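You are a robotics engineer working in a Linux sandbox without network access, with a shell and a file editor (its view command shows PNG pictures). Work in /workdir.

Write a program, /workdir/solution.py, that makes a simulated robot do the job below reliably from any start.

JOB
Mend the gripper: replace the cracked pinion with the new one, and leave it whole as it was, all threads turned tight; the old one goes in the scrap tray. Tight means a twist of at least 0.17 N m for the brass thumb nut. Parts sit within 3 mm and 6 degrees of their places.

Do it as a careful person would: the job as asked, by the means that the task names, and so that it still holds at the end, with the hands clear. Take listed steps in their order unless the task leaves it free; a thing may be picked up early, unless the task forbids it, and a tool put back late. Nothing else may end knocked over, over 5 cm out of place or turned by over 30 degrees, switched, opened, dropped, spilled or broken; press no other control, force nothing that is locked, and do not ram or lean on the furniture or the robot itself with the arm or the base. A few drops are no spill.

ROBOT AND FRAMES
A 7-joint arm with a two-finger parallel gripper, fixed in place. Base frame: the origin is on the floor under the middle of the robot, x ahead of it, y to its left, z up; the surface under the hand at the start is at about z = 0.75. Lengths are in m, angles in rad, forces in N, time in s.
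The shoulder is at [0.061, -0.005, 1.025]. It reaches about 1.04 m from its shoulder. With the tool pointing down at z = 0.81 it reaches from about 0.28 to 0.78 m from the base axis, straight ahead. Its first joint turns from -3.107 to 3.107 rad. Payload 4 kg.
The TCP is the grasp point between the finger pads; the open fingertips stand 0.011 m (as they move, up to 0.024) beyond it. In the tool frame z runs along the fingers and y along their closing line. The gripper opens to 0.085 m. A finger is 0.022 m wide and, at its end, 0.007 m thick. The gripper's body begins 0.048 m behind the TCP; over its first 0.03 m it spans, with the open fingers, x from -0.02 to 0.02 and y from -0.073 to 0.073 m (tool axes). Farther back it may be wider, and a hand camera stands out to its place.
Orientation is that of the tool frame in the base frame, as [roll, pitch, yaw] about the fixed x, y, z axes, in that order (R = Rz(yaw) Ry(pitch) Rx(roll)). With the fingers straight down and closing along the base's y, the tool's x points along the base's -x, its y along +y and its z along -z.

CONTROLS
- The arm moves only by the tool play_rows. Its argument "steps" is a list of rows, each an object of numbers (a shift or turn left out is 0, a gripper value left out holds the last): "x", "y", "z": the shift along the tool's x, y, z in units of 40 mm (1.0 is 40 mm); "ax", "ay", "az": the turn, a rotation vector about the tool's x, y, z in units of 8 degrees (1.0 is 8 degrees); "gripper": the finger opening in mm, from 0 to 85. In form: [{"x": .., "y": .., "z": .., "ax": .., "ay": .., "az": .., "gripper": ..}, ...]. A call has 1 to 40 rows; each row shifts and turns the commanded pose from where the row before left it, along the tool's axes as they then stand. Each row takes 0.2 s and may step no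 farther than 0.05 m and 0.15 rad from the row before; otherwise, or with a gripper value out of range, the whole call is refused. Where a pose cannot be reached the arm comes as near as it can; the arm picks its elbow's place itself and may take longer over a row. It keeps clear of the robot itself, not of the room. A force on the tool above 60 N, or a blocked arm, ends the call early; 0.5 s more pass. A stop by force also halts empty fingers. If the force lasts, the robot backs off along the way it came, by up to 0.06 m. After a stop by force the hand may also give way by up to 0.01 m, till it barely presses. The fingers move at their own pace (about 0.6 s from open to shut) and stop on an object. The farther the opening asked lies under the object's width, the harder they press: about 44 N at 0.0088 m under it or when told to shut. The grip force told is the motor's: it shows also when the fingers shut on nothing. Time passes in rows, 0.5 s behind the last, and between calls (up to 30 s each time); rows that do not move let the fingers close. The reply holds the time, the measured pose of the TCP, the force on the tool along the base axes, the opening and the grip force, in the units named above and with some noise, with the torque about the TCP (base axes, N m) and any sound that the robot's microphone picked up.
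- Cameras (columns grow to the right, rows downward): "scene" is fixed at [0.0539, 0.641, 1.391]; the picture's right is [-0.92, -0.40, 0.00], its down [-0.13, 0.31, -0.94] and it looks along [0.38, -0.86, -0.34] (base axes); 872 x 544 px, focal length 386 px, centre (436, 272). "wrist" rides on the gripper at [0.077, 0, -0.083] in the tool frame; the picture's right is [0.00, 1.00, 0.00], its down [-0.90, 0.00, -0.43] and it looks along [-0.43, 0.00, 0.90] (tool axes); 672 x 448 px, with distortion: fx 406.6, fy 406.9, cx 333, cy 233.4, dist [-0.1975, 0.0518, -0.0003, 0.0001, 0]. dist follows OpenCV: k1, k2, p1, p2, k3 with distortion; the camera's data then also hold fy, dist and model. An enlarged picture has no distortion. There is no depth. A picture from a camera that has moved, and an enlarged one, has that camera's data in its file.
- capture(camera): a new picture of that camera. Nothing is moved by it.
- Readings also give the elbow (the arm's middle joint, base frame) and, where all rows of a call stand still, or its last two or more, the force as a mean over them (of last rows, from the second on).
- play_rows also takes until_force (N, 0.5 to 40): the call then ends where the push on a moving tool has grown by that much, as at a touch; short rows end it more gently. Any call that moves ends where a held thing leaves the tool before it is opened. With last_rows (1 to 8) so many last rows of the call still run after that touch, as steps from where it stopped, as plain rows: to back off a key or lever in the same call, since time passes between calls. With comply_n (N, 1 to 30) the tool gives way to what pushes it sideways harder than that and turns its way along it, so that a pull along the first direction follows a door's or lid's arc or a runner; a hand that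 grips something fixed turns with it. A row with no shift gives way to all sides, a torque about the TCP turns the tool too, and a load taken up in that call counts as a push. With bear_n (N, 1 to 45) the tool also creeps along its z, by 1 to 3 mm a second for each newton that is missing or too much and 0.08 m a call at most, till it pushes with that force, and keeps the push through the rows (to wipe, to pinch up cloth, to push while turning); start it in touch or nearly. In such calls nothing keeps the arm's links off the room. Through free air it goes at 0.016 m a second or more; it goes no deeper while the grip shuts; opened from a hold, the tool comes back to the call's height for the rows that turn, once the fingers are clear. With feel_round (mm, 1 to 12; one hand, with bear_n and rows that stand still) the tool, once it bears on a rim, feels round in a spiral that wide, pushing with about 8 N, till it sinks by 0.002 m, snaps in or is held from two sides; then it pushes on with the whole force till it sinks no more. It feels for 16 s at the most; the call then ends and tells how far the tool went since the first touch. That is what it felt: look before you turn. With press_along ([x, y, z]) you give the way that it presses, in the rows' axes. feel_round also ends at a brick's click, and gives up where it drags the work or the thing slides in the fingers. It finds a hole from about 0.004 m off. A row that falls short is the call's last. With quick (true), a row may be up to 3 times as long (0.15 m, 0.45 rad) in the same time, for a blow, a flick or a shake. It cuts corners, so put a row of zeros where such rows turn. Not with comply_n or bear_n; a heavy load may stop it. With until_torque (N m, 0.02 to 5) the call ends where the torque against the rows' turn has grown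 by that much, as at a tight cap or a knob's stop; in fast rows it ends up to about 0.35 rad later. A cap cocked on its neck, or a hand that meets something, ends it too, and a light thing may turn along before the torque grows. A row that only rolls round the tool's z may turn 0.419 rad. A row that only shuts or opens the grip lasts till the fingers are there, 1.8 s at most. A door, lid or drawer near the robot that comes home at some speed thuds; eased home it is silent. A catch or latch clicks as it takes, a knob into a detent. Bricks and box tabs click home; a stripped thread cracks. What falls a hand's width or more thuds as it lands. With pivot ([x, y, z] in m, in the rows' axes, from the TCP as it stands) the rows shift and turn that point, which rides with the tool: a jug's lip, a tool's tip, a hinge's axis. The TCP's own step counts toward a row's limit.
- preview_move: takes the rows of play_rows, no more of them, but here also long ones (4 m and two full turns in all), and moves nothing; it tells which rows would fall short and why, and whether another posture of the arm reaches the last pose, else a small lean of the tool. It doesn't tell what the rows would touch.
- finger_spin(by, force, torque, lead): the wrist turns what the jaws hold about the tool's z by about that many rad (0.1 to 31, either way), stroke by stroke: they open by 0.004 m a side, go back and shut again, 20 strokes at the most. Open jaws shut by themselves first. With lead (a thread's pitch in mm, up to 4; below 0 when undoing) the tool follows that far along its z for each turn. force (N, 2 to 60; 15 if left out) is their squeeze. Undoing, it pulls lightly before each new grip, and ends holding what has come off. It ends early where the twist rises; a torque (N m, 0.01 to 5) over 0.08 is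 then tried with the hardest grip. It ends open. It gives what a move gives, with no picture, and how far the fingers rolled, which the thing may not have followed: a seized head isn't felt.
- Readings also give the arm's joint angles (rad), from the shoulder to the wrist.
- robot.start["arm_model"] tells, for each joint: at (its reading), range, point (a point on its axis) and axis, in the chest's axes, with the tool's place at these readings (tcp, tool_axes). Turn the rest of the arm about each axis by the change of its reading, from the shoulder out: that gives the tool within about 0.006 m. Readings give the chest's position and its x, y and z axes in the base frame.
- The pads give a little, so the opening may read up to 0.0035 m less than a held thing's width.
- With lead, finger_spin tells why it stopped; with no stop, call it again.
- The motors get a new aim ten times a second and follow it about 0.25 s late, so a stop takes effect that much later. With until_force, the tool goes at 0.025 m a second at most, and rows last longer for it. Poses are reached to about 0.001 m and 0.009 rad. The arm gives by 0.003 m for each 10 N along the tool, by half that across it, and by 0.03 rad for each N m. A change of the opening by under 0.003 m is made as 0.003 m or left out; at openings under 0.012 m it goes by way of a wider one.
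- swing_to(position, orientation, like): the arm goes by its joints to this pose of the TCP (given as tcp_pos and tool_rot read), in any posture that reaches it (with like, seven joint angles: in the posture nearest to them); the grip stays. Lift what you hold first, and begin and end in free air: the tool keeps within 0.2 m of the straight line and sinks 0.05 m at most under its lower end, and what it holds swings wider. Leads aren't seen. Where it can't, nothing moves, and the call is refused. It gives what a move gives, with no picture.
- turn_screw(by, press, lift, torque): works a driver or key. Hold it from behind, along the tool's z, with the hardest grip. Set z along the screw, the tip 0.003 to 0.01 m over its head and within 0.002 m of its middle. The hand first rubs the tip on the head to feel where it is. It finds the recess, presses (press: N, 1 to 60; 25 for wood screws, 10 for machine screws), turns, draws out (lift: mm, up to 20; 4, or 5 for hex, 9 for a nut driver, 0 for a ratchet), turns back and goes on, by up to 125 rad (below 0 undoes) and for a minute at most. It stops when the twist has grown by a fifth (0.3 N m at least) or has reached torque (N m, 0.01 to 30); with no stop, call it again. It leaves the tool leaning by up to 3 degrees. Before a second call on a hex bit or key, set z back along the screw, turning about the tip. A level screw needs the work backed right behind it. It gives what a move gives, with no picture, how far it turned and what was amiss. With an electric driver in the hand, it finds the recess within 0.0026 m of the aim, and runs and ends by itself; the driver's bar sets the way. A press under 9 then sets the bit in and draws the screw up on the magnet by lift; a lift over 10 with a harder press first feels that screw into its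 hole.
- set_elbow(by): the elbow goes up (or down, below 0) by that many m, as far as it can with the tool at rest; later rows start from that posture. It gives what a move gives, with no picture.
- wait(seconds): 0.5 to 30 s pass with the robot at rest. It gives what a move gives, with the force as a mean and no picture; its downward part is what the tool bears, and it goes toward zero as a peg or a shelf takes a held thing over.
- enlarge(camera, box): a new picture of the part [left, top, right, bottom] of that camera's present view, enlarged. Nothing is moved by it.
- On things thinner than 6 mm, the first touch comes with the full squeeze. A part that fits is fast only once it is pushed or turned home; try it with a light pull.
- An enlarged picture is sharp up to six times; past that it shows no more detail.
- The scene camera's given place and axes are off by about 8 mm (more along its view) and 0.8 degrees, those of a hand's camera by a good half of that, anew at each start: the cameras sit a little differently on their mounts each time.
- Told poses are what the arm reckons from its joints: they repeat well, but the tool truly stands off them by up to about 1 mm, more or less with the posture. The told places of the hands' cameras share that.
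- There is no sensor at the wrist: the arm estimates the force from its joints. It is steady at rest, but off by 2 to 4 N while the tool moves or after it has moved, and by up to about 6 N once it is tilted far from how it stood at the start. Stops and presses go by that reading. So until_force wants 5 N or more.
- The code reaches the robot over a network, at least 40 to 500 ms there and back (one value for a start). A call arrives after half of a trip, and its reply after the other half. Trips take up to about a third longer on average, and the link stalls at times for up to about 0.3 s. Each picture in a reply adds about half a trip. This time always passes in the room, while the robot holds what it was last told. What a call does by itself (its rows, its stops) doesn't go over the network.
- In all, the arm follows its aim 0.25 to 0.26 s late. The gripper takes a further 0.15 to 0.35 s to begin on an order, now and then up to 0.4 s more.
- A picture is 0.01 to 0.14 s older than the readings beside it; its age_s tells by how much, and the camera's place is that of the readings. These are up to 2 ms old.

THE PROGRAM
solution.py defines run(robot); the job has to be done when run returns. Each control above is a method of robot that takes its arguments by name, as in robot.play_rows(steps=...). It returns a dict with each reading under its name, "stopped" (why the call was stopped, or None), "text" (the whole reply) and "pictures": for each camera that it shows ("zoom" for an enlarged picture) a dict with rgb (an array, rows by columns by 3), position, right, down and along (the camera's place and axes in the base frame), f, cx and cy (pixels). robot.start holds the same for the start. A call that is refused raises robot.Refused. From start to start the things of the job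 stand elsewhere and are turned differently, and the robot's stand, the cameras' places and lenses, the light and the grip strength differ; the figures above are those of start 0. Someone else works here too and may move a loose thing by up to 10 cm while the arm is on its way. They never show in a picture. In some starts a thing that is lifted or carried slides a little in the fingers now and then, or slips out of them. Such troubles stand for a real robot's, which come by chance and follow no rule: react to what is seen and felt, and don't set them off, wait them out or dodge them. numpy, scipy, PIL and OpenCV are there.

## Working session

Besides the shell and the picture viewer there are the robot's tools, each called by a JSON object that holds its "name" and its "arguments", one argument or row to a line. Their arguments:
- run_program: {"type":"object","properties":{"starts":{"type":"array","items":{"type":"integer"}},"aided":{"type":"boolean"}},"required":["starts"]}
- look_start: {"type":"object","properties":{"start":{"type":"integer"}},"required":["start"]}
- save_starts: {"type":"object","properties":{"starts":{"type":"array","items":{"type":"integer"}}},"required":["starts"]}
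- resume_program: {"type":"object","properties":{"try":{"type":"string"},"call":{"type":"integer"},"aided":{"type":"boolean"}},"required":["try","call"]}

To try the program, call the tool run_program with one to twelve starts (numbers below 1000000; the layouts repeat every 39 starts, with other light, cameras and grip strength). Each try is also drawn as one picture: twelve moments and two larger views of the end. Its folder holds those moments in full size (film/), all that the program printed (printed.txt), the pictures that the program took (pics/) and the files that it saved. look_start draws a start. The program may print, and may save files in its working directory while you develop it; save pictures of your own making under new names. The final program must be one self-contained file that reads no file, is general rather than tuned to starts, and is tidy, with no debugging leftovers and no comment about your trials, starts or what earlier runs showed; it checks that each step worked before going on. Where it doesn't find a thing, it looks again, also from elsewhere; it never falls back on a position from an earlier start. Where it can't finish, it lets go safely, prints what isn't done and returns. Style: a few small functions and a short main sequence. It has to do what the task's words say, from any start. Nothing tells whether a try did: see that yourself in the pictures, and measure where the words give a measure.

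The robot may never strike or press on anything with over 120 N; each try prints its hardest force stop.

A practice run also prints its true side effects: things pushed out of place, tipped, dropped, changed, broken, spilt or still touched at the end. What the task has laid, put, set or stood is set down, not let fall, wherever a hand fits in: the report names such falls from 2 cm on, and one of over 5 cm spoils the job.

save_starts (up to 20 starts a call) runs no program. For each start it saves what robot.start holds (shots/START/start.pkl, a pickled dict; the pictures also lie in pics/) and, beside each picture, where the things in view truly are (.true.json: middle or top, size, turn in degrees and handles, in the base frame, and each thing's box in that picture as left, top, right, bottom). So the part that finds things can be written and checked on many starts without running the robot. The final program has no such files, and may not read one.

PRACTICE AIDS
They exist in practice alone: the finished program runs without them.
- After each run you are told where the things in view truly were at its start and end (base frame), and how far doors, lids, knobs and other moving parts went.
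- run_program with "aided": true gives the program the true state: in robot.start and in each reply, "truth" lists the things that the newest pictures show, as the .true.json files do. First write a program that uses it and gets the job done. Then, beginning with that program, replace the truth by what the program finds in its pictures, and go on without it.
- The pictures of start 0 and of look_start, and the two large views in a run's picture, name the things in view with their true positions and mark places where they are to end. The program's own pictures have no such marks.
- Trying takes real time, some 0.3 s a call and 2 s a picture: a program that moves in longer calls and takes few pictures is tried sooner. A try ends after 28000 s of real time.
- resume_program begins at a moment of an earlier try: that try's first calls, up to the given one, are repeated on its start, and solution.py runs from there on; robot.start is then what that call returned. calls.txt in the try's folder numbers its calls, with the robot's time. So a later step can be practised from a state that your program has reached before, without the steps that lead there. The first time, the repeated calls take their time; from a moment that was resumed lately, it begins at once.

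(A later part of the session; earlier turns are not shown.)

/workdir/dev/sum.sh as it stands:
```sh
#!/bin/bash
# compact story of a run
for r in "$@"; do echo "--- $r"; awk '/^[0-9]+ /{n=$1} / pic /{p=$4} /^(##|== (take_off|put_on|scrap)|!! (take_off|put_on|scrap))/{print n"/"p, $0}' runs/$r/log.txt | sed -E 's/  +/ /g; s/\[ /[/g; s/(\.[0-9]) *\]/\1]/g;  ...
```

```bash
cd /workdir && sed -n 760,1075p dev/core.py; cat dev/tail.py; cat dev/s2.sh
```

```text
def grasp_at(part, floor, heading, tilt):
    """Where the TCP grips the part with the fingertips clear of the floor, and whether the pads then reach its widest."""
    axes, (point, width), corners = facing(heading, tilt), part.grip(heading), np.vstack(solids_of([part]))
    place = point - (np.interp(width, (0.035, 0.085), (TIPS, 0.011)) - 5 * MM) * axes[:, 2]
    if part.upright:
        return place + 0.01 * abs(tilt) * UP, width, True
    tips = min(hand_outline(width) @ axes[2])
    place[2] = max(place[2], max(floor + MM, min(corners[:, 2]) + 2 * MM) - tips)
    reached = corners[corners[:, 2] > place[2] + tips + 2 * MM] @ axes[:, 1]
    return place, width, len(reached) > 0 and np.ptp(reached) > width - 2 * MM


def grasps(bench, part):
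    """The ways to grip the part: place, heading, tilt, opening, and whether the camera can check the part from there.

    Those along the part's axis come first; those off its middle, askew or out of sight come last.
    """
    shape, axis, obstacles = part.shape, part.axes[:, 2], bench.obstacles(part)
    top = level(part.grip(0)[0], max(part.heights()))
    floor = bench.landing(part, top, level(top, TABLE))[2]
    square = askew = bench.yaw + np.radians(sorted(range(-180, 180, 15), key=abs))
    if abs(axis[2]) < 0.95:
        square = np.arctan2(axis[1], axis[0]) + QUARTERS
    elif shape.period >= np.pi:
        square = bench.yaw + wrap(part.yaw + np.pi - bench.yaw, shape.period) + QUARTERS
    for headings in square, askew.copy():
        poses = sorted(product(headings, TILTS), key=lambda pose: round(facing(*pose)[:, 2] @ axis + 0.2 * abs(pose[1]), 4))
        grips = [(pose, *grasp_at(part, floor, *pose)) for pose in poses]
        for (play, aside), (pose, place, width, firm) in product([(PLAY, 0), *product([PLAY / 2], ASIDES)], grips):
            firm = firm and (abs(aside) < 0.01 or aside * (axis @ way(pose[0])) * shape.height / 2 > aside ** 2)
            place, opening = place + aside * way(pose[0]), width + play
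            if part.seated() or (firm and opening < 0.085 and bench.fits(obstacles, place, *pose, opening)):
                sight_line = np.linspace(top, place + facing(*pose) @ (CAMERA - 0.04 * UP), 40)
                in_sight = part.seated() or (part.upright and not any(within(sight_line, *box).any() for box in obstacles[0]))
                if in_sight or not part.upright or headings is not square:
                    yield place, *pose, opening, in_sight


def make_room(bench, part):
    """Move the nearest taller part that was put on the table out of the way."""
    taller = [other for other in bench.others(part) if other.spot is not None
              and other.place[2] == TABLE and max(other.heights()) > max(part.heights()) and apart(other.place, part.place) < 0.12]
    if not taller:
        raise Stuck(f'the hand cannot get at the {part.name}')
    persist(take_off, bench, min(taller, key=lambda other: apart(other.place, part.place)))


def close_in(hand, part, place, heading, back):
    """Go along the fingers to a place, from this far back."""
    hand.settle(place - back * hand.axes[:, 2], heading)
    if hand.move(place, pace=5 * MM, until_force=10) and np.linalg.norm(hand.place - place) > 3 * MM:
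        hand.move(place - back * hand.axes[:, 2])
        part.lost = True
        raise Mishap(f'the hand met something on its way to the {part.name}')
    hand.settle(place)


def reach_for(bench, part):
    """Bring the open fingers round a part, looking for it anew if it is not where it was."""
    hand, back, tried = bench.hand, part.shape.height + 0.015, 0 if part.seated() else part.misses
    part.misses += 1
    for _ in range(6):
        choices = list(islice(grasps(bench, part), tried + 1))
        if not choices:
            make_room(bench, part)
            continue
        place, heading, tilt, opening, in_sight = choices[-1]
        expected, yaw, upright = part.place, part.yaw, part.upright
        hand.grip(opening)
        bench.travel(place - back * facing(heading, tilt)[:, 2], heading, tilt)
        if in_sight and not bench.sight(part):
            bench.search(part)
            continue
        if part.shape is NUT and part.seated():
            part.place = part.seat
        turn = wrap(part.yaw - yaw, part.shape.period) * (part.shape.period >= np.pi)
        if abs(turn) < 0.1 and part.upright == upright:
            return close_in(hand, part, place + part.place - expected, heading + turn, back - 8 * MM)
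    raise Stuck(f'the {part.name} is never where it was seen')


def unscrew(hand):
    """Turn the nut up its stud till a light pull lifts it."""
    hand.twirl(12, -1)
    for _ in range(6):
        hand.twirl(1, -1)
        hand.grip(0)
        if not hand.move(hand.aim - hand.bias + 6 * MM * UP, pace=2 * MM, until_force=10):
            return
    raise Mishap('the thumb nut does not come off')


def pick(bench, part):
    """Grip a part, note how it sits between the pads, and lift it free of the unit."""
    hand = bench.hand
    reach_for(bench, part)
    hand.grip(0)
    hand.width = hand.reply['opening']
    if abs(hand.width - part.grip(hand.heading)[1]) > (4 if part.upright else 8) * MM:
        part.lost = True
        raise Mishap(f'the {part.name} was not gripped')
    hand.hold, hand.hold_axes = (part.place - hand.place) @ hand.axes * (1, 0, 1), hand.axes.T @ part.axes
    crosswise = part.shape.period >= np.pi and abs(hand.hold_axes[1, 1]) < 0.9
    hand.straight = part.upright and abs(hand.hold[0]) < 2.5 * MM and not (hand.tilt or crosswise)
    if part.shape is NUT and part.seated():
        unscrew(hand)
    hand.load, part.misses, above = part, 0, hand.aim - hand.bias
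    if part.seated():
        hand.move(above + max(TABLE + 0.098 - part.seat[2], 0.015) * UP, pace=4 * MM)
    elif within(part.place, bench.centre, bench.frame.axes, [*COVER.half + part.shape.half[1] + 6 * MM, 0.03]):
        offset = (part.place - bench.centre) @ bench.frame.axes
        away = bench.frame.axes @ np.r_[np.sign(offset[:2]) * (abs(offset[:2]) > COVER.half), 0]
        hand.move(above + 3 * MM * UP)
        hand.move(above + 3 * MM * UP + 0.015 * away, pace=4 * MM, until_force=8)


def let_go(bench, place, yaw):
    """Open the hand, draw it back and see whether the part stands at this place."""
    hand, part = bench.hand, bench.hand.load
    hand.load = None
    part.stand(place, yaw)
    hand.grip(hand.width + PLAY)
    hand.move(hand.place - (part.shape.height + 0.015) * hand.axes[:, 2], pace=0.01)
    part.lost = not bench.sight(part)
    return not part.lost


def set_down(bench, spot, heading, tilt=0.):
    """Lower the load to a touch on the spot and let go of it."""
    hand, part, axes = bench.hand, bench.hand.load, facing(heading, tilt)
    pose = axes @ hand.hold_axes
    goal = spot - axes @ hand.hold - min(np.vstack(part.shape.solids) @ pose[2]) * UP
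    bench.travel(goal + max(part.shape.height, 0.03) * UP, heading, tilt)
    if not hand.move(goal + 6 * MM * UP, pace=5 * MM, until_force=8):
        hand.lower(goal, 7)
    if not (let_go(bench, spot, heading_of(pose)) and pose[2, 2] > 0.9):
        part.lost = True
        raise Mishap(f'the {part.name} does not stand where it was put')


def heading_for(bench, yaw, tilt=0.):
    """The heading, as near along the unit as may be, at which the load has this yaw."""
    hand, period = bench.hand, bench.hand.load.shape.period
    turn = yaw - heading_of(facing(bench.yaw, tilt) @ hand.hold_axes)
    return bench.yaw + wrap(turn, period if period < np.pi else 2 * np.pi)


def park(bench):
    """Put the load on the table: upright if the hand can tilt that far, or else lying where a tilted hand can get at it."""
    hand, part = bench.hand, bench.hand.load
    if hand.straight:
        return set_down(bench, part.spot, heading_for(bench, part.seat_yaw))
    axis = hand.hold_axes[:, 2]
    tilt = np.arctan2(axis[0], -axis[2]) if abs(axis[1]) < 0.7 else hand.tilt
    while not -0.97 < tilt < 1.42:
        tilt -= np.sign(tilt) * np.pi / 2
    tilt = np.clip(tilt, -0.55, 1)
    x, y, z = facing(0, tilt) @ axis
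    choices = [[(heading, tilt)] + [(heading + np.arctan2(y, x), 1)] * int(z < 0.7)
               for heading in heading_for(bench, part.seat_yaw, tilt) + QUARTERS]
    spot, poses = bench.room_for(part, choices)
    set_down(bench, spot, *poses[0])


def fetch(bench, part):
    """Pick a part up; unless that gives a straight hold, grip it anew where there is room."""
    if part.spot is None:
        bench.reserve(part)
    for _ in range(2):
        pick(bench, part)
        if bench.hand.straight:
            return
        park(bench)
    raise Mishap(f'the {part.name} was not gripped straight')


def insert(bench, part, rest):
    """Lower the held part to where it rests on the unit, trying a little to each side if it catches."""
    hand, rise = bench.hand, (TABLE + 0.097 - rest[2]) * UP
    for k in range(7):
        nudge, twist = 0.8 * MM * ((k + 3) // 4) * way(2.2 * k), 0.06 * ((k + 1) // 2) * (-1) ** k
        heading = heading_for(bench, part.seat_yaw + twist * (part is bench.new)) + np.pi * (part.shape is NUT)
        goal = rest + nudge - facing(heading, 0) @ hand.hold
        if k == 0:
            bench.travel(goal + rise + 0.012 * UP, heading)
        hand.settle(goal + rise, heading)
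        if hand.lower(goal, 8) < 3 * MM:
            return goal
        hand.move(goal + rise, pace=5 * MM)
    raise Mishap(f'the {part.name} does not go on')


def screw_on(hand, goal):
    """Run the nut down till it binds, then twist it as hard as the fingers hold."""
    nut, hand.load, heading = hand.load, None, hand.heading
    nut.stand(nut.seat, 0)
    hand.twirl(11, 1)
    if not any(hand.spin(12, 0.2) for _ in range(5)):
        raise Mishap('the thumb nut does not get tight')
    hand.spin(1.5, 0.4)
    hand.move(goal - 6 * MM * UP, heading)
    hand.load = nut


def snap_on(hand, goal):
    for force in 25, 38:
        hand.move(goal - 0.6 * force * MM * UP, pace=2 * MM, until_force=force)
        snapped = 'heard' in hand.reply['text']
        hand.move(goal, until_force=40)
        if snapped:
            return
    if hand.place[2] > goal[2] + MM:
        raise Mishap('the finger did not snap on')


def find_post(bench, finger):
    """The racks slide, so a finger's post is looked for afresh."""
    post = Part('post', POST, finger.seat, bench.yaw)
    for turn in np.pi, 0, np.pi / 2:
        bench.travel(level(finger.seat, TABLE + 0.188), finger.seat_yaw + turn)
        if bench.sight(post, swing=0):
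            return bench.at((post.place - bench.centre) @ way(bench.yaw), 0, finger.seat[2] - TABLE)
    raise Mishap('the post for the finger was not seen')


# The steps of the job

def take_off(bench, part):
    bench.reserve(part)
    pick(bench, part)
    park(bench)


def scrap(bench, part):
    """Set the part down in the tray, as near its middle as the hand can get."""
    hand, tray = bench.hand, bench.tray
    bench.search(tray)
    obstacles, grasp = bench.obstacles(part, tray), (part.shape.pinch + TIPS - 5 * MM) * UP
    spots = lattice(tray.place + 4 * MM * UP, 8, 4 * MM).reshape(-1, 3)
    spots = spots[within(spots, tray.place, tray.axes, TRAY.half - 0.03)
                  & ~within(spots, bench.centre, bench.frame.axes, COVER.half + 0.024)]
    choices = product(spots[np.argsort(apart(spots, tray.place))], bench.yaw + np.arange(12) * np.pi / 6)
    spot, heading = next(((spot, heading) for spot, heading in choices if bench.fits(obstacles, spot + grasp, heading, 0, 0.04)),
                         (tray.place + 4 * MM * UP, bench.yaw))
    fetch(bench, part)
    if part.seated():
        bench.new.seat_yaw = part.yaw
    bench.travel(spot + grasp + 0.09 * UP, heading)
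    if np.mean(hue(hand.look().colours(spot + ring(19, 0)[None])) == GREY) > 0.2:
        raise Mishap('the tray has been moved')
    set_down(bench, spot, heading)
    bench.search(tray)
    if not within(part.place, tray.place, tray.axes, TRAY.half - 0.015):
        part.lost = True
        raise Mishap(f'the {part.name} is not in the tray')


def put_on(bench, part):
    hand = bench.hand
    if part.place[2] > TABLE + MM:
        take_off(bench, part)
    rest = find_post(bench, part) if part.shape is FINGER else part.seat + 6 * MM * UP * (part.shape is NUT)
    fetch(bench, part)
    goal = insert(bench, part, rest)
    if part.shape is NUT:
        screw_on(hand, goal)
    if part.shape is FINGER:
        snap_on(hand, goal)
        if apart(rest, part.seat) > 1.2 * MM:
            hand.move(goal + part.seat - rest, pace=MM, until_force=12)
    if not (let_go(bench, part.seat, part.seat_yaw) and part.seated(2.5 * MM)):
        raise Mishap(f'the {part.name} does not sit right')


def empty_hand(bench):
    if bench.hand.load:
        park(bench)
    elif bench.hand.reply['grasp_force'] > 5:
        bench.hand.grip(bench.hand.reply['opening'] + PLAY)


def persist(step, bench, part):
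    """Do a step; after a mishap, put down what is held or find what fell, and begin the step again."""
    for _ in range(10):
        try:
            empty_hand(bench)
            if part.lost:
                bench.locate(part)
            part.lost = False
            return step(bench, part)
        except Mishap as mishap:
            print(f'Trying again: {mishap}.')
    raise Stuck(f'it went wrong too often with the {part.name}')


def run(robot):
    bench = Bench(Hand(robot))
    try:
        bench.survey()
        stack = [*bench.fingers, *bench.nuts, bench.cover, bench.bush]
        for part in stack:
            persist(take_off, bench, part)
        persist(scrap, bench, bench.old)
        for part in [bench.new, *reversed(stack)]:
            persist(put_on, bench, part)
        print('The gripper is mended.')
    except (Stuck, Mishap, robot.Refused) as trouble:
        print(f'The gripper is not mended: {trouble}.')
        bench.hand.rebase()
        with suppress(Stuck, Mishap, robot.Refused):
            empty_hand(bench)
    with suppress(Mishap, robot.Refused):
        bench.hand.move(level(bench.hand.place, TABLE + 0.3), until_force=20)


# ---- practice logging ----
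import traceback as _tb, pickle as _pk, time as _time
np.set_printoptions(precision=1, suppress=True, linewidth=220)
_L = open('log.txt', 'w', buffering=1)
_S = dict(n=0, truth=[], pic=0, last={})
def _log(*a): print(*a, file=_L)
_NAMES = {id(OLD_PINION): 'cracked', id(NEW_PINION): 'new pin', id(BUSH): 'bush', id(NUT): 'nut', id(COVER): 'cover', id(FINGER): 'finger', id(POST): 'post', id(TRAY): 'tray'}
def _pos(t): return np.r_[t.get('centre', t.get('top'))[:2], t.get('foot_top_z', [0.75])[0]]
class _Proxy:
    def __init__(s, r): s._r = r; s.start = r.start; s.Refused = r.Refused
    def __getattr__(s, name):
        f = getattr(s._r, name)
        def call(**kw):
            r = f(**kw); _S['n'] += 1
            if name in ('capture', 'enlarge'):
                _S['truth'] = r.get('truth') or []; _S['pic'] += 1
                _log(_S['n'], name, 'pic', _S['pic'], kw.get('box', ''))
                for t in _S['truth']:
                    key = (t['name'], *np.round(_pos(t), 3), t['yaw'], t.get('tilt'))
                    if key not in _S['last'] and t['name'] != 'leaflet':
                        _S['last'][key] = 1; _log('      truth', t['name'], _pos(t) * 1000, t['yaw'], 'tilt', t.get('tilt'))
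            elif 'tcp_pos' in r:
                h = _S['hand']
                known = ('time', 'tcp_pos', 'tool_rot', 'contact_force', 'torque', 'opening', 'grasp_force', 'joint angles', 'elbow', 'joints allow', 'chest', 'mean force')
                extra = [l[:330] for l in r['text'].split('\n') if not l.startswith(known)]
                a = {k: (len(v) if 'gripper' not in v[0] else 'g%d' % v[0]['gripper']) if k == 'steps' else v for k, v in kw.items() if k not in ('position', 'orientation', 'like')}
                e = Rotation.from_matrix(Rotation.from_euler('xyz', r['tool_rot']).as_matrix() @ h.axes.T).as_rotvec() * 1000
                _log(_S['n'], name[:4], *a.values(), 't', r['time'], np.array(r['tcp_pos']) * 1000, 'e', (r['tcp_pos'] - h.aim) * 1000, e.round(), 'F', np.array(r['contact_force']), 'op', round(r['opening'] * 1000, 1), round(r['grasp_force']), 'q', np.array(r['joint angles'])[[2, 6]], extra or '')
            return r
        return call
_hi = Hand.__init__
def _hinit(s, robot): _hi(s, robot); _S['hand'] = s
Hand.__init__ = _hinit
_m = View.match
def _match(s, shape, place, yaw, span, *a, **k):
    p, y, q = _m(s, shape, place, yaw, span, *a, **k)
    name = _NAMES.get(id(shape), 'other'); T = [t for t in _S['truth'] if name in t['name']]; err = ''
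    if T:
        t = min(T, key=lambda t: apart(_pos(t), p))
        err = f"err {(p + _S['hand'].bias - _pos(t)) * 1000} {np.degrees(wrap(y - np.radians(t['yaw']), min(shape.period, np.pi))):.1f}"
    _log('   match', name, 'score %.2f' % q, p * 1000, '%.1f' % np.degrees(y), 'moved', (p - place)[:2] * 1000, 'span', round(span * 1000), 'grain %.2f' % (s.grain(p) * 1000), err)
    return p, y, q
View.match = _match
def _wrap(name):
    f = globals()[name]
    def g(*a, **k):
        _log('==', name, *[x.name for x in a if isinstance(x, Part)])
        try: return f(*a, **k)
        except Exception as e:
            _log('!!', name, type(e).__name__, e)
            if isinstance(e, Stuck): b = a[0]; _pk.dump(dict(centre=b.centre, yaw=b.yaw, bare=b.bare, parts=[(p.name, p.place, p.axes, p.seat, p.seat_yaw) for p in b.parts]), open('stuck.pkl', 'wb'))
            raise
    globals()[name] = g
for _n in ('take_off', 'scrap', 'put_on', 'pick', 'park', 'insert'): _wrap(_n)
_c = Bench.calibrate
def _cal(s):
    ok = _c(s); _log('== calibrated', ok, 'mount', (s.hand.mount * 1000).round(2).tolist(), 'centre', (s.centre * 1000).round(2).tolist(), 'yaw %.2f' % np.degrees(s.yaw), 'bias', s.hand.bias * 1000); return ok
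Bench.calibrate = _cal
_ex = Bench.examine
def _exa(s, part, foot):
    _S['fit'] = None; ray = [foot]; _S['views'] = []
    state = dict(centre=s.centre, yaw=s.yaw, bare=s.bare, parts=[(p.name, p.place, p.axes, p.seat, p.seat_yaw) for p in s.parts], part=s.parts.index(part), foot=foot, mount=s.hand.mount)
    ok = _ex(s, part, foot); msg = ''
    _pk.dump(dict(state, views=_S['views'], truth=_S['truth']), open('ex%d.pkl' % _S['n'], 'wb'))
    T = [t for t in _S['truth'] if _NAMES[id(part.shape)] in t['name']]
    if T:
        t = min(T, key=lambda t: apart(_pos(t), part.place if ok else ray[-1])); P = np.vstack(solids_of([part]))
        msg = f"true {(np.array(t.get('centre', t.get('top'))) - s.centre) @ s.frame.axes * 1000} tilt {t.get('tilt')}"
        if ok: msg += f" got {np.degrees(np.arccos(min(1, part.axes[2, 2]))):.0f} err {((P.min(0) + P.max(0)) / 2 - t.get('centre', t.get('top'))) * 1000}"
    _log('## examine', part.name, ok, _S['fit'], 'at', ((ray[-1] - s.centre) @ s.frame.axes * 1000)[:2], msg); return ok
Bench.examine = _exa
_lk = Hand.look
def _look(s, *a):
    v = _lk(s, *a); _S['views'] = _S.get('views', [])[-3:] + [(dict(v.picture), s.solids())]; return v
Hand.look = _look
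_fp = fit_pose
def fit_pose(shape, middle, floor, plans):
    r = _fp(shape, middle, floor, plans); _S['fit'] = round(r[2], 2)
    return r
_run = run
def run(robot):
    try: _run(_Proxy(robot))
    except Exception: _log(_tb.format_exc()); raise
for r in "$@"; do echo; echo "$r:"; N=600 dev/sum.sh $r | grep -E "##|!! (take_off|scrap)|!! put_on" | grep -v slipped | sed -E 's/\/[0-9]+ / /; s/## examine [a-z ]*//; s/ at \[[^]]*\]//; s/ err.*//; s/!! [a-z_]+ (finger|thumb nut|bush|cover|new pinion|cracked pinion)? ?(.{14}).*/\2/; s/([0-9][0-9])\.[0-9]?/\1/g; s/## //; s/true //; s/tilt //' | uniq | tr '\n' '|'; done; echo
```

```bash
cd /workdir && python3 - <<'E'
s=open('dev/core.py').read()
s=s.replace("    for headings in square, askew.copy():\n","    for headings, last_resort in (square, False), (askew, True):\n")
s=s.replace("if in_sight or not part.upright or headings is not square:","if in_sight or last_resort or not part.upright:")
open('dev/core.py','w').write(s)
E
python3 -m pyflakes dev/core.py; awk 'length>130{print FILENAME":"FNR": "length}' dev/core.py; cat dev/core.py dev/tail.py > solution.py; python3 -c "import ast;ast.parse(open('/workdir/solution.py').read())"
```

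```text
dev/core.py:188: 141
dev/core.py:743: 132
dev/core.py:802: 131
python3.13: No module named pyflakes
```

{"name": "run_program", "arguments": {
  "starts": [196,197,198,160,161,163,164,167,168,173,174,175]
}}

```text
start 196: the program ran to its end; ended at 1362 s after 524 calls; force stops 0; side effects: none; picture: runs/036_start196/film.png
truly, at the start (base frame, m): jaw rack middle [0.528, -0.314, 0.823], turned -135.0 degrees; new pinion middle [0.577, -0.148, 0.761], turned -68.0 degrees; gripper cover middle [0.541, -0.315, 0.834], turned -135.0 degrees; gripper finger middle [0.515, -0.341, 0.861], turned -135.0 degrees; brass thumb nut middle [0.597, -0.258, 0.832], turned -135.0 degrees; gripper finger middle [0.567, -0.289, 0.861], turned 45.0 degrees; brass thumb nut middle [0.484, -0.371, 0.832], turned -135.0 degrees; scrap tray top [0.313, -0.55, 0.754], turned 124.0 degrees; scrap tray middle [0.313, -0.55, 0.763], turned 124.0 degrees
truly, at the end (base frame, m): jaw rack middle [0.529, -0.314, 0.823], turned -135.0 degrees; gripper cover middle [0.541, -0.315, 0.834], turned -135.0 degrees; gripper finger middle [0.516, -0.34, 0.861], turned -135.0 degrees; brass thumb nut middle [0.597, -0.258, 0.832], turned -167.0 degrees; gripper finger middle [0.567, -0.288, 0.861], turned 45.0 degrees; brass thumb nut middle [0.484, -0.371, 0.832], turned -160.0 degrees; cracked pinion middle [0.315, -0.55, 0.765], turned -135.0 degrees; scrap tray top [0.313, -0.55, 0.754], turned 124.0 degrees; leaflet middle [0.692, -0.442, 0.883], turned -135.0 degrees; scrap tray middle [0.313, -0.55, 0.763], turned 124.0 degrees
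Trying again: the cover slipped.
Trying again: the finger does not go on.
The gripper is mended.

start 197: the program ran to its end; ended at 1058 s after 434 calls; force stops 0; side effects: none; picture: runs/036_start197/film.png
truly, at the start (base frame, m): new pinion middle [0.352, -0.444, 0.761], turned -84.0 degrees; gripper cover middle [0.541, -0.315, 0.834], turned -135.0 degrees; gripper finger middle [0.515, -0.341, 0.861], turned -135.0 degrees; brass thumb nut middle [0.597, -0.258, 0.832], turned -135.0 degrees; gripper finger middle [0.567, -0.289, 0.861], turned 45.0 degrees; brass thumb nut middle [0.484, -0.371, 0.832], turned -135.0 degrees; scrap tray top [0.333, -0.583, 0.754], turned -158.0 degrees
truly, at the end (base frame, m): jaw rack middle [0.528, -0.315, 0.823], turned -135.0 degrees; gripper cover middle [0.541, -0.315, 0.834], turned -135.0 degrees; gripper finger middle [0.514, -0.342, 0.861], turned -135.0 degrees; brass thumb nut middle [0.597, -0.258, 0.832], turned -165.0 degrees; gripper finger middle [0.568, -0.289, 0.861], turned 45.0 degrees; brass thumb nut middle [0.484, -0.371, 0.832], turned -167.0 degrees; cracked pinion middle [0.336, -0.583, 0.765], turned -131.0 degrees; scrap tray top [0.333, -0.583, 0.754], turned -158.0 degrees; leaflet middle [0.789, -0.505, 0.883], turned -137.0 degrees; scrap tray middle [0.333, -0.583, 0.763], turned -158.0 degrees
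The gripper is mended.

start 198: the program ran to its end; ended at 1090 s after 436 calls; force stops 0; side effects: none; picture: runs/036_start198/film.png
truly, at the start (base frame, m): new pinion middle [0.382, -0.447, 0.761], turned 16.0 degrees; gripper cover middle [0.506, -0.35, 0.834], turned -135.0 degrees; gripper finger middle [0.479, -0.376, 0.861], turned -135.0 degrees; brass thumb nut middle [0.562, -0.294, 0.832], turned -135.0 degrees; gripper finger middle [0.532, -0.324, 0.861], turned 45.0 degrees; brass thumb nut middle [0.449, -0.407, 0.832], turned -135.0 degrees; scrap tray top [0.236, -0.472, 0.754], turned -175.0 degrees
truly, at the end (base frame, m): jaw rack middle [0.493, -0.35, 0.823], turned -135.0 degrees; gripper cover middle [0.506, -0.35, 0.834], turned -135.0 degrees; gripper finger middle [0.48, -0.377, 0.861], turned -135.0 degrees; brass thumb nut middle [0.562, -0.294, 0.832], turned -162.0 degrees; gripper finger middle [0.532, -0.324, 0.861], turned 45.0 degrees; brass thumb nut middle [0.449, -0.407, 0.832], turned -170.0 degrees; cracked pinion middle [0.237, -0.474, 0.765], turned -135.0 degrees; scrap tray top [0.236, -0.472, 0.754], turned -175.0 degrees; leaflet middle [0.698, -0.487, 0.883], turned -149.0 degrees; scrap tray middle [0.236, -0.472, 0.763], turned -175.0 degrees
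The gripper is mended.

start 160: the program ran to its end; ended at 1187 s after 514 calls; force stops 0; side effects: none; picture: runs/036_start160/film.png
truly, at the start (base frame, m): new pinion middle [0.461, -0.416, 0.761], turned 14.0 degrees; gripper cover middle [0.576, -0.35, 0.834], turned -135.0 degrees; gripper finger middle [0.55, -0.376, 0.861], turned -135.0 degrees; brass thumb nut middle [0.633, -0.294, 0.832], turned -135.0 degrees; gripper finger middle [0.602, -0.324, 0.861], turned 45.0 degrees; brass thumb nut middle [0.52, -0.407, 0.832], turned -135.0 degrees; scrap tray top [0.337, -0.464, 0.754], turned 47.0 degrees
truly, at the end (base frame, m): jaw rack middle [0.564, -0.35, 0.823], turned -135.0 degrees; gripper cover middle [0.577, -0.35, 0.834], turned -135.0 degrees; gripper finger middle [0.55, -0.377, 0.861], turned -135.0 degrees; brass thumb nut middle [0.633, -0.294, 0.832], turned -179.0 degrees; gripper finger middle [0.603, -0.323, 0.861], turned 45.0 degrees; brass thumb nut middle [0.52, -0.407, 0.832], turned 180.0 degrees; cracked pinion middle [0.339, -0.463, 0.765], turned -135.0 degrees; scrap tray top [0.337, -0.464, 0.754], turned 47.0 degrees; leaflet middle [0.77, -0.543, 0.883], turned -123.0 degrees; scrap tray middle [0.337, -0.464, 0.763], turned 47.0 degrees
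Trying again: the thumb nut slipped.
Trying again: the thumb nut slipped.
The gripper is mended.

start 161: the program ran to its end; ended at 1076 s after 446 calls; force stops 0; side effects: none; picture: runs/036_start161/film.png
truly, at the start (base frame, m): new pinion middle [0.413, -0.201, 0.761], turned -122.0 degrees; gripper cover middle [0.612, -0.244, 0.834], turned -135.0 degrees; gripper finger middle [0.585, -0.27, 0.861], turned -135.0 degrees; brass thumb nut middle [0.668, -0.188, 0.832], turned -135.0 degrees; gripper finger middle [0.638, -0.218, 0.861], turned 45.0 degrees; brass thumb nut middle [0.555, -0.301, 0.832], turned -135.0 degrees; scrap tray top [0.465, -0.325, 0.754], turned 14.0 degrees
truly, at the end (base frame, m): jaw rack middle [0.599, -0.244, 0.823], turned -135.0 degrees; gripper cover middle [0.613, -0.244, 0.834], turned -135.0 degrees; gripper finger middle [0.585, -0.27, 0.861], turned -135.0 degrees; brass thumb nut middle [0.668, -0.188, 0.832], turned -170.0 degrees; gripper finger middle [0.638, -0.218, 0.861], turned 45.0 degrees; brass thumb nut middle [0.555, -0.301, 0.832], turned -165.0 degrees; cracked pinion middle [0.466, -0.325, 0.765], turned -135.0 degrees; scrap tray top [0.465, -0.325, 0.754], turned 14.0 degrees; leaflet middle [0.658, -0.488, 0.883], turned -133.0 degrees; scrap tray middle [0.465, -0.325, 0.763], turned 14.0 degrees
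The gripper is mended.

start 163: the program ran to its end; ended at 1071 s after 444 calls; force stops 0; side effects: none; picture: runs/036_start163/film.png
truly, at the start (base frame, m): new pinion middle [0.412, -0.288, 0.761], turned 117.0 degrees; gripper cover middle [0.612, -0.315, 0.834], turned -135.0 degrees; gripper finger middle [0.585, -0.341, 0.861], turned -135.0 degrees; brass thumb nut middle [0.668, -0.258, 0.832], turned -135.0 degrees; gripper finger middle [0.638, -0.289, 0.861], turned 45.0 degrees; brass thumb nut middle [0.555, -0.371, 0.832], turned -135.0 degrees; scrap tray top [0.519, -0.227, 0.754], turned -131.0 degrees; scrap tray middle [0.519, -0.227, 0.763], turned -131.0 degrees
truly, at the end (base frame, m): jaw rack middle [0.599, -0.314, 0.823], turned -135.0 degrees; gripper cover middle [0.612, -0.314, 0.834], turned -135.0 degrees; gripper finger middle [0.585, -0.341, 0.861], turned -135.0 degrees; brass thumb nut middle [0.668, -0.258, 0.832], turned -169.0 degrees; gripper finger middle [0.638, -0.289, 0.861], turned 45.0 degrees; brass thumb nut middle [0.555, -0.371, 0.832], turned -160.0 degrees; cracked pinion middle [0.52, -0.228, 0.765], turned -135.0 degrees; scrap tray top [0.519, -0.227, 0.754], turned -131.0 degrees; scrap tray middle [0.519, -0.227, 0.763], turned -131.0 degrees; leaflet middle [0.799, -0.528, 0.883], turned -144.0 degrees
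The gripper is mended.

start 164: the program ran to its end; ended at 1166 s after 509 calls; force stops 0; side effects: none; picture: runs/036_start164/film.png
truly, at the start (base frame, m): new pinion middle [0.293, -0.431, 0.761], turned -56.0 degrees; gripper cover middle [0.47, -0.385, 0.834], turned -135.0 degrees; gripper finger middle [0.444, -0.412, 0.861], turned -135.0 degrees; brass thumb nut middle [0.527, -0.329, 0.832], turned -135.0 degrees; gripper finger middle [0.496, -0.359, 0.861], turned 45.0 degrees; brass thumb nut middle [0.414, -0.442, 0.832], turned -135.0 degrees; scrap tray top [0.21, -0.536, 0.754], turned 163.0 degrees; scrap tray middle [0.21, -0.536, 0.763], turned 163.0 degrees
truly, at the end (base frame, m): jaw rack middle [0.457, -0.385, 0.823], turned -135.0 degrees; gripper cover middle [0.471, -0.385, 0.834], turned -135.0 degrees; gripper finger middle [0.443, -0.412, 0.861], turned -135.0 degrees; brass thumb nut middle [0.527, -0.329, 0.832], turned -170.0 degrees; gripper finger middle [0.497, -0.359, 0.861], turned 45.0 degrees; brass thumb nut middle [0.414, -0.442, 0.832], turned -167.0 degrees; cracked pinion middle [0.211, -0.535, 0.765], turned -135.0 degrees; scrap tray top [0.21, -0.536, 0.754], turned 163.0 degrees; leaflet middle [0.57, -0.618, 0.883], turned -151.0 degrees; scrap tray middle [0.21, -0.536, 0.763], turned 163.0 degrees
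Trying again: the cover does not go on.
The gripper is mended.

start 167: the program ran to its end; ended at 1089 s after 424 calls; force stops 0; side effects: none; picture: runs/036_start167/film.png
truly, at the start (base frame, m): new pinion middle [0.514, -0.519, 0.761], turned -42.0 degrees; gripper cover middle [0.647, -0.35, 0.834], turned -135.0 degrees; gripper finger middle [0.621, -0.376, 0.861], turned -135.0 degrees; brass thumb nut middle [0.704, -0.293, 0.832], turned -135.0 degrees; gripper finger middle [0.673, -0.324, 0.861], turned 45.0 degrees; brass thumb nut middle [0.59, -0.407, 0.832], turned -135.0 degrees; scrap tray top [0.44, -0.313, 0.754], turned -37.0 degrees
truly, at the end (base frame, m): jaw rack middle [0.634, -0.35, 0.823], turned -135.0 degrees; gripper cover middle [0.647, -0.35, 0.834], turned -135.0 degrees; gripper finger middle [0.62, -0.376, 0.861], turned -135.0 degrees; brass thumb nut middle [0.704, -0.293, 0.832], turned -168.0 degrees; gripper finger middle [0.673, -0.324, 0.861], turned 45.0 degrees; brass thumb nut middle [0.59, -0.407, 0.832], turned -170.0 degrees; cracked pinion middle [0.442, -0.314, 0.765], turned -135.0 degrees; scrap tray top [0.44, -0.313, 0.754], turned -37.0 degrees; leaflet middle [0.814, -0.471, 0.883], turned -137.0 degrees; scrap tray middle [0.44, -0.313, 0.763], turned -37.0 degrees
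The gripper is mended.

start 168: the program ran to its end; ended at 1221 s after 509 calls; force stops 0; side effects: none; picture: runs/036_start168/film.png
truly, at the start (base frame, m): new pinion middle [0.32, -0.423, 0.761], turned -26.0 degrees; gripper cover middle [0.541, -0.385, 0.834], turned -135.0 degrees; gripper finger middle [0.515, -0.412, 0.861], turned -135.0 degrees; brass thumb nut middle [0.597, -0.329, 0.832], turned -135.0 degrees; gripper finger middle [0.567, -0.359, 0.861], turned 45.0 degrees; brass thumb nut middle [0.484, -0.442, 0.832], turned -135.0 degrees; scrap tray top [0.253, -0.608, 0.754], turned -115.0 degrees
truly, at the end (base frame, m): jaw rack middle [0.528, -0.386, 0.823], turned -135.0 degrees; gripper cover middle [0.542, -0.386, 0.834], turned -135.0 degrees; gripper finger middle [0.515, -0.412, 0.861], turned -135.0 degrees; brass thumb nut middle [0.597, -0.329, 0.832], turned -179.0 degrees; gripper finger middle [0.567, -0.36, 0.861], turned 45.0 degrees; brass thumb nut middle [0.484, -0.442, 0.832], turned -175.0 degrees; cracked pinion middle [0.255, -0.608, 0.765], turned -135.0 degrees; scrap tray top [0.253, -0.608, 0.754], turned -115.0 degrees; leaflet middle [0.701, -0.599, 0.883], turned -141.0 degrees; scrap tray middle [0.253, -0.608, 0.763], turned -115.0 degrees
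Trying again: the finger slipped.
Trying again: the finger does not stand where it was put.
The gripper is mended.

start 173: the program ran to its end; ended at 1110 s after 435 calls; force stops 0; side effects: none; picture: runs/036_start173/film.png
truly, at the start (base frame, m): new pinion middle [0.447, -0.609, 0.761], turned 129.0 degrees; gripper cover middle [0.576, -0.421, 0.834], turned -135.0 degrees; gripper finger middle [0.55, -0.447, 0.861], turned -135.0 degrees; brass thumb nut middle [0.633, -0.364, 0.832], turned -135.0 degrees; gripper finger middle [0.602, -0.395, 0.861], turned 45.0 degrees; brass thumb nut middle [0.52, -0.477, 0.832], turned -135.0 degrees; scrap tray top [0.34, -0.547, 0.754], turned -62.0 degrees
truly, at the end (base frame, m): jaw rack middle [0.564, -0.421, 0.823], turned -134.0 degrees; gripper cover middle [0.578, -0.421, 0.834], turned -135.0 degrees; gripper finger middle [0.55, -0.447, 0.861], turned -135.0 degrees; brass thumb nut middle [0.633, -0.364, 0.832], turned 177.0 degrees; gripper finger middle [0.602, -0.395, 0.861], turned 45.0 degrees; brass thumb nut middle [0.52, -0.477, 0.832], turned -177.0 degrees; cracked pinion middle [0.341, -0.548, 0.765], turned -135.0 degrees; scrap tray top [0.34, -0.547, 0.754], turned -62.0 degrees; leaflet middle [0.709, -0.658, 0.883], turned -147.0 degrees; scrap tray middle [0.34, -0.547, 0.763], turned -62.0 degrees
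The gripper is mended.

start 174: the program ran to its end; ended at 1165 s after 431 calls; force stops 0; side effects: none; picture: runs/036_start174/film.png
truly, at the start (base frame, m): new pinion middle [0.524, -0.486, 0.761], turned 58.0 degrees; gripper cover middle [0.647, -0.35, 0.834], turned -135.0 degrees; gripper finger middle [0.621, -0.376, 0.861], turned -135.0 degrees; brass thumb nut middle [0.704, -0.294, 0.832], turned -135.0 degrees; gripper finger middle [0.673, -0.324, 0.861], turned 45.0 degrees; brass thumb nut middle [0.59, -0.407, 0.832], turned -135.0 degrees; scrap tray top [0.374, -0.586, 0.754], turned -145.0 degrees
truly, at the end (base frame, m): jaw rack middle [0.634, -0.35, 0.823], turned -135.0 degrees; gripper cover middle [0.647, -0.35, 0.834], turned -135.0 degrees; gripper finger middle [0.62, -0.377, 0.861], turned -135.0 degrees; brass thumb nut middle [0.704, -0.294, 0.832], turned -176.0 degrees; gripper finger middle [0.674, -0.324, 0.861], turned 45.0 degrees; brass thumb nut middle [0.59, -0.407, 0.832], turned -172.0 degrees; cracked pinion middle [0.376, -0.586, 0.765], turned -134.0 degrees; scrap tray top [0.374, -0.587, 0.754], turned -145.0 degrees; leaflet middle [0.794, -0.583, 0.883], turned -144.0 degrees; scrap tray middle [0.374, -0.587, 0.763], turned -145.0 degrees
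The gripper is mended.

start 175: the program ran to its end; ended at 1136 s after 442 calls; force stops 0; side effects: none; picture: runs/036_start175/film.png
truly, at the start (base frame, m): new pinion middle [0.349, -0.529, 0.761], turned 139.0 degrees; gripper cover middle [0.506, -0.35, 0.834], turned -135.0 degrees; gripper finger middle [0.479, -0.376, 0.861], turned -135.0 degrees; brass thumb nut middle [0.562, -0.293, 0.832], turned -135.0 degrees; gripper finger middle [0.532, -0.324, 0.861], turned 45.0 degrees; brass thumb nut middle [0.449, -0.407, 0.832], turned -135.0 degrees; scrap tray top [0.279, -0.417, 0.754], turned 169.0 degrees; leaflet middle [0.653, -0.503, 0.883], turned -120.0 degrees; scrap tray middle [0.279, -0.417, 0.763], turned 169.0 degrees
truly, at the end (base frame, m): jaw rack middle [0.493, -0.349, 0.823], turned -134.0 degrees; gripper cover middle [0.506, -0.349, 0.834], turned -135.0 degrees; gripper finger middle [0.48, -0.376, 0.861], turned -135.0 degrees; brass thumb nut middle [0.562, -0.293, 0.832], turned -166.0 degrees; gripper finger middle [0.532, -0.324, 0.861], turned 45.0 degrees; brass thumb nut middle [0.449, -0.407, 0.832], turned 8.0 degrees; cracked pinion middle [0.281, -0.417, 0.765], turned -135.0 degrees; scrap tray top [0.279, -0.417, 0.754], turned 169.0 degrees; leaflet middle [0.653, -0.503, 0.883], turned -120.0 degrees; scrap tray middle [0.279, -0.417, 0.763], turned 169.0 degrees
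The gripper is mended.
```

```bash
cd /workdir; grep -n "fing " runs/036_start175/log.txt | cut -c1-520; echo; grep -n "fing " runs/036_start174/log.txt | cut -c1-520; ls runs/036_start175; cat runs/036_start175/printed.txt | tail -5
```

```text
437:356 fing 12 30 0.2 1 t 863.2 [ 449.  -407.4  852.7] e [ 0.2 -0.6 -1.1] [  -13.     1. -2332.] F [-0.6 -0.2  1.3] op 35.5 0 q [-0.1 -0.8] ['fingers rolled: 6.458', 'strokes: 4', 'stopped: the twist at the wrist rose to the torque asked for']
438:357 fing 1.5 30 0.4 1 t 872.6 [ 449.2 -406.9  852.6] e [ 0.2  0.5 -0.1] [  -11.    -5. -1498.] F [-0.1 -0.2  2.3] op 36.5 0 q [ 0.5 -1.9] ['fingers rolled: 1.501', 'strokes: 2']
477:390 fing 12 30 0.2 1 t 1008.9 [ 561.5 -293.9  852.6] e [-0.6 -0.2 -0.5] [   -0.    -3. -2660.] F [0.5 0.1 0.7] op 35.5 0 q [-0.5 -1.6] ['fingers rolled: 3.438', 'strokes: 3', 'stopped: the twist at the wrist rose to the torque asked for']
478:391 fing 1.5 30 0.4 1 t 1025.5 [ 561.7 -293.7  852.3] e [ 0.2  0.2 -0.3] [    5.    -4. -1497.] F [-1.3  0.5  1. ] op 36.0 0 q [ 0.4 -2.6] ['fingers rolled: 1.501', 'strokes: 3']

425:346 fing 12 30 0.2 1 t 883.2 [ 589.9 -407.   852.5] e [-0.2  0.1 -0.4] [   -6.    -5. -2288.] F [ 1.1 -0.3 -1.2] op 35.6 0 q [-0.3 -1. ] ['fingers rolled: 3.072', 'strokes: 3', 'stopped: the twist at the wrist rose to the torque asked for']
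426:347 fing 1.5 30 0.4 1 t 895.5 [ 589.9 -406.6  852.6] e [0.  0.4 0.1] [   2.   -2. -242.] F [ 0.   0.  -2.9] op 35.6 0 q [-0.2 -1.2] ['fingers rolled: 0.035', 'strokes: 2', 'stopped: the twist at the wrist rose to the torque asked for']
462:377 fing 12 30 0.2 1 t 1043.7 [ 703.2 -293.5  851. ] e [ 0.3  0.5 -0.9] [   -2.     3. -2347.] F [ 1.  -0.8 -0.8] op 35.6 0 q [-0.1 -1.2] ['fingers rolled: 3.368', 'strokes: 3', 'stopped: the twist at the wrist rose to the torque asked for']
463:378 fing 1.5 30 0.4 1 t 1056.2 [ 703.3 -293.3  851. ] e [0.1 0.2 0. ] [  -0.   -2. -285.] F [0.4 0.7 0.4] op 35.6 0 q [-0.1 -1.4] ['fingers rolled: 0.14', 'strokes: 2', 'stopped: the twist at the wrist rose to the torque asked for']
calls.txt
film
film.png
log.txt
pics
printed.txt
solution.py
The gripper is mended.
```

```bash
cd /workdir && N=400 dev/sum.sh 036_start164 | cut -c1-200 | tail -40; echo; N=400 dev/sum.sh 036_start196 | cut -c1-200 | tail -50; cat dev/sum.sh dev/show.sh
```

```text
--- 036_start164
70/28 == take_off finger
92/31 == take_off finger
115/34 == take_off thumb nut
153/37 == take_off thumb nut
193/40 == take_off cover
217/43 == take_off bush
238/46 == scrap cracked pinion
273/54 == put_on new pinion
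297/57 == put_on bush
317/59 == put_on cover
362/60 !! put_on cover does not go on
370/61 == put_on cover
390/63 == put_on thumb nut
421/65 == put_on thumb nut
456/67 == put_on finger
478/70 == put_on finger

--- 036_start196
62/24 == take_off finger
84/27 == take_off finger
105/30 == take_off thumb nut
145/33 == take_off thumb nut
183/36 == take_off cover
206/39 == take_off bush
230/42 == scrap cracked pinion
264/50 == put_on new pinion
288/53 == put_on bush
308/55 == put_on cover
322/56 !! put_on cover slipped
338/61 ## examine cover True 0.86 at [35.5 236.6] 
338/61 == put_on cover
357/63 == put_on thumb nut
387/65 == put_on thumb nut
422/67 == put_on finger
447/70 == put_on finger
493/72 !! put_on finger does not go on
500/73 == put_on finger
#!/bin/bash
# compact story of a run
for r in "$@"; do echo "--- $r"; awk '/^[0-9]+ /{n=$1} / pic /{p=$4} /^(##|== (take_off|put_on|scrap)|!! (take_off|put_on|scrap))/{print n"/"p, $0}' runs/$r/log.txt | sed -E 's/  +/ /g; s/\[ /[/g; s/(\.[0-9]) *\]/\1]/g; s/Mishap the //' | grep -v "slipped out" | grep -v "False None" | cut -c1-150 | head -${N:-60}; done
show () 
{ 
    awk -v a=$2 -v b=$3 '/^[0-9]+ /{n=$1} n>=a && n<=b' runs/$1/log.txt | sed -E 's/  +/ /g; s/\[ /[/g; s/the commanded pose is now the measured one//' | cut -c1-${W:-210}
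}
show "$@"
```

```bash
cd /workdir && W=170 dev/show.sh 036_start164 317 390 | grep -v "^[0-9]* play [12] t" | head -70
```

```text
317 enlarge pic 59 [268.0, 226.0, 408.0, 319.0]
 match bush score 0.92 [470.5 -386. 831. ] -0.0 moved [0.3 -0.4] span 5 grain 0.08 
== put_on cover
== pick cover
318 play g47 t 639.1 [470.5 -386.5 884.8] e [0.3 -0.3 -0. ] [1. 1. 3.] F [1.5 -0.5 1.9] op 48.0 0 q [0.5 -1.3] 
320 play 12 t 643.1 [389.7 -145.8 894.3] e [-0.2 0.5 -0.5] [-1. -1. 4.] F [-0.6 -2.1 0.3] op 48.0 0 q [0.5 -1.7] 
321 play 4 t 644.5 [390.3 -146.8 827.8] e [0.4 -0.5 -0.4] [1. 1. -5.] F [-0.9 0.2 1.6] op 48.0 0 q [0.5 -1.6] 
322 capture pic 60 
 match cover score 0.63 [390.2 -145.9 750. ] 44.9 moved [-0.4 0.3] span 5 grain 0.43 
326 play 9 10 t 659.3 [390.3 -146.4 783.5] e [0.4 0. 0.2] [-0. -0. 4.] F [-1. -0.9 -0.3] op 48.0 0 q [0.4 -1.5] 
328 play g0 t 662.1 [390.1 -146.3 783.5] e [0. 0.1 0.1] [-0. -0. 3.] F [-0.2 -0.6 0.1] op 32.8 36 q [0.4 -1.5] 
== insert cover
329 play 6 t 663.9 [389.9 -146.2 895.5] e [-0.2 0.2 0.6] [-0. -0. 4.] F [-0.9 -1.9 0.7] op 32.8 36 q [0.6 -1.7] 
330 play 12 t 666.9 [469.8 -386.6 894.7] e [-0.2 -0.5 -0.2] [-0. -0. -4.] F [-1.3 -1. -0.1] op 32.8 36 q [0.5 -1.3] 
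332 play 3 t 669.1 [470.5 -386. 880.3] e [0.5 0.1 -0.2] [-1. 2. 5.] F [0.4 -1.2 -0.2] op 32.8 36 q [0.5 -1.3] 
335 play 16 8 t 674.0 [469.6 -386.9 862.6] e [-0.4 -0.8 18.1] [-1. -1. -4.] F [-2. -0.4 2.5] op 32.8 35 q [0.5 -1.3] ["stopped in row 12: the force on the tool changed by
336 play 5 t 675.6 [470. -385.4 880.7] e [-0. 0.7 0.2] [0. -3. 5.] F [0.1 -1.2 -0.7] op 32.8 36 q [0.5 -1.3] 
341 play 16 8 t 683.0 [470.1 -385.2 855.9] e [0.5 0.2 11.4] [-3. 0. 1.] F [0.5 -2.3 1.7] op 32.8 36 q [0.5 -1.3] ["stopped in row 14: the force on the tool changed by as 
342 play 6 t 684.8 [469.2 -385.9 880. ] e [-0.4 -0.5 -0.5] [-3. 0. -1.] F [-0.9 -0.9 -0.1] op 32.8 36 q [0.5 -1.3] 
344 play 16 8 t 689.3 [469.7 -386.6 855.6] e [-0.1 0.2 11.1] [-3. 0. 1.] F [-1. -0.3 1.6] op 32.8 35 q [0.5 -1.3] ["stopped in row 15: the force on the tool changed by as
345 play 6 t 691.1 [469.3 -387.5 881. ] e [-0.5 -0.7 0.5] [-1. -1. 0.] F [1.4 0.2 -3.5] op 32.8 36 q [0.5 -1.3] 
348 play 16 8 t 696.4 [470.4 -385.7 855.5] e [-0.4 0.1 11. ] [-1. -1. 0.] F [-1.2 0.7 -1.5] op 32.8 36 q [0.5 -1.3] ["stopped in row 14: the force on the tool changed by 
349 play 7 t 698.4 [470.4 -385.7 880.7] e [-0.4 0.1 0.2] [-1. -1. 0.] F [-2. -1.3 -2.6] op 32.8 36 q [0.5 -1.3] 
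352 play 16 8 t 703.9 [469.5 -385.9 855.5] e [0.1 -0.3 11. ] [-1. -1. 0.] F [-0.7 -0.3 -0.4] op 32.8 36 q [0.5 -1.3] ["stopped in row 15: the force on the tool changed by
353 play 7 t 705.9 [468.6 -386.2 880.7] e [-0.8 -0.6 0.2] [3. -1. 2.] F [0.8 0.6 -0.1] op 32.8 36 q [0.5 -1.3] 
355 play 16 8 t 709.9 [470.5 -387.5 864. ] e [0.5 0.2 19.5] [6. -1. 2.] F [-0.4 -2.2 0.4] op 32.8 36 q [0.5 -1.3] ["stopped in row 12: the force on the tool changed by as
356 play 5 t 711.4 [470.4 -387.8 880.4] e [0.4 -0.1 -0.1] [3. -1. 2.] F [-0.9 -0.8 -3.6] op 32.8 36 q [0.5 -1.3] 
361 play 16 8 t 718.0 [471.4 -385.8 868.3] e [0.1 -0.7 23.8] [0. 2. -6.] F [0.2 -0.4 -0.3] op 32.8 36 q [0.5 -1.3] ["stopped in row 10: the force on the tool changed by a
362 play 4 t 719.4 [471.4 -383.8 880.7] e [0.1 1.3 0.2] [0. 2. -6.] F [-0.6 0.3 -2.6] op 32.8 36 q [0.5 -1.3] 
!! insert Mishap the cover does not go on
!! put_on Mishap the cover does not go on
== park
364 play 12 t 723.4 [389.5 -145.7 894.3] e [-0.5 0.4 -0.6] [-1. 2. 3.] F [-1.3 0.1 0. ] op 32.8 36 q [0.6 -1.6] 
365 play 5 t 725.0 [389.8 -145.7 812.9] e [-0.2 0.4 -0.6] [-1. 2. 3.] F [0.9 0.1 0. ] op 32.8 36 q [0.5 -1.5] 
366 play 6 8 t 726.7 [389.9 -146.9 789.3] e [-0.1 -0.8 -0.2] [-5. -3. -4.] F [-1. -1.8 -0.8] op 32.8 36 q [0.4 -1.5] 
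367 play 7 7 t 728.5 [391.1 -146.2 786.3] e [1.1 -0.1 10.8] [-4. -1. -4.] F [-0.2 0.9 -1.3] op 32.8 36 q [0.4 -1.5] ["stopped in row 6: the force on the tool changed by a
368 play g47 t 729.6 [390.8 -146.1 786.3] e [0.2 0. 0. ] [-2. 1. -3.] F [-0.5 1.4 0.7] op 47.7 0 q [0.4 -1.5] 
369 play 6 t 731.4 [389.9 -146.4 831.7] e [-0.9 -0.3 0.4] [-4. -1. -2.] F [0.5 -1.7 -0.6] op 47.7 0 q [0.5 -1.5] 
370 capture pic 61 
 match cover score 0.64 [391. -146.4 750. ] 43.9 moved [0.8 -0.7] span 5 grain 0.44 
== put_on cover
== pick cover
371 play g47 t 741.7 [389.8 -146.5 831.3] e [-0.5 -0.3 -0.2] [-2. 1. -3.] F [0.4 -1.7 -0.6] op 47.7 0 q [0.5 -1.5] 
372 play 4 t 743.1 [389.8 -146. 894.9] e [-0.5 0.2 -0.2] [-3. -3. -4.] F [-0.9 -0.2 -0.1] op 47.7 0 q [0.6 -1.6] 
374 play 4 t 745.4 [389.5 -146.7 827.8] e [-0.5 0. -0.7] [5. 0. -1.] F [0.4 2.4 2. ] op 47.7 0 q [0.5 -1.5] 
375 capture pic 62 
 match cover score 0.64 [391.1 -146.2 750. ] 43.9 moved [0.1 0.2] span 5 grain 0.44 
377 play 9 10 t 758.1 [390.1 -146.4 783.9] e [-0.1 0.2 0.9] [4. -2. 1.] F [-1.4 -0.4 -0.1] op 47.7 0 q [0.4 -1.4] 
382 play g0 t 763.7 [390.5 -146.4 783.6] e [0.4 0.5 0.7] [2. -2. 1.] F [-0.1 0.1 0. ] op 32.8 36 q [0.4 -1.4] 
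== insert cover
383 play 6 t 765.5 [389.4 -146.5 895.3] e [-0.7 0.4 0.7] [2. -1. 1.] F [0.9 -1. -2.2] op 32.8 36 q [0.6 -1.6] 
384 play 12 t 768.6 [470.1 -385.9 895. ] e [0.5 -0. 0.4] [-0. -0. 3.] F [0. -0.3 -1.9] op 32.8 35 q [0.6 -1.3] 
386 play 3 t 770.8 [469.9 -385.7 880.1] e [0.3 0.2 -0.5] [-0. -0. 3.] F [1.1 0.2 -0.9] op 32.8 35 q [0.6 -1.3] 
387 play 16 8 t 774.5 [470.6 -385.9 852.9] e [1. -0. 8.3] [0. -3. 3.] F [-1. 0.6 -0.3] op 32.8 35 q [0.6 -1.3] ["stopped in row 16: the force on the tool changed by as mu
388 play g47 t 775.5 [469.8 -385.4 853. ] e [-0.3 0.5 0.1] [0. -2. 2.] F [-0.2 -0.9 1.2] op 47.7 0 q [0.6 -1.3] 
389 play 6 t 777.3 [469.1 -385.3 898.2] e [-0.7 0.1 0.2] [-2. -3. 3.] F [-1. -2. 0.] op 47.7 0 q [0.6 -1.3] 
390 capture pic 63 
 match cover score 0.65 [471.1 -385.7 819. ] 45.3 moved [0.9 -0. ] span 5 grain 0.44 
== put_on thumb nut
== pick thumb nut
```

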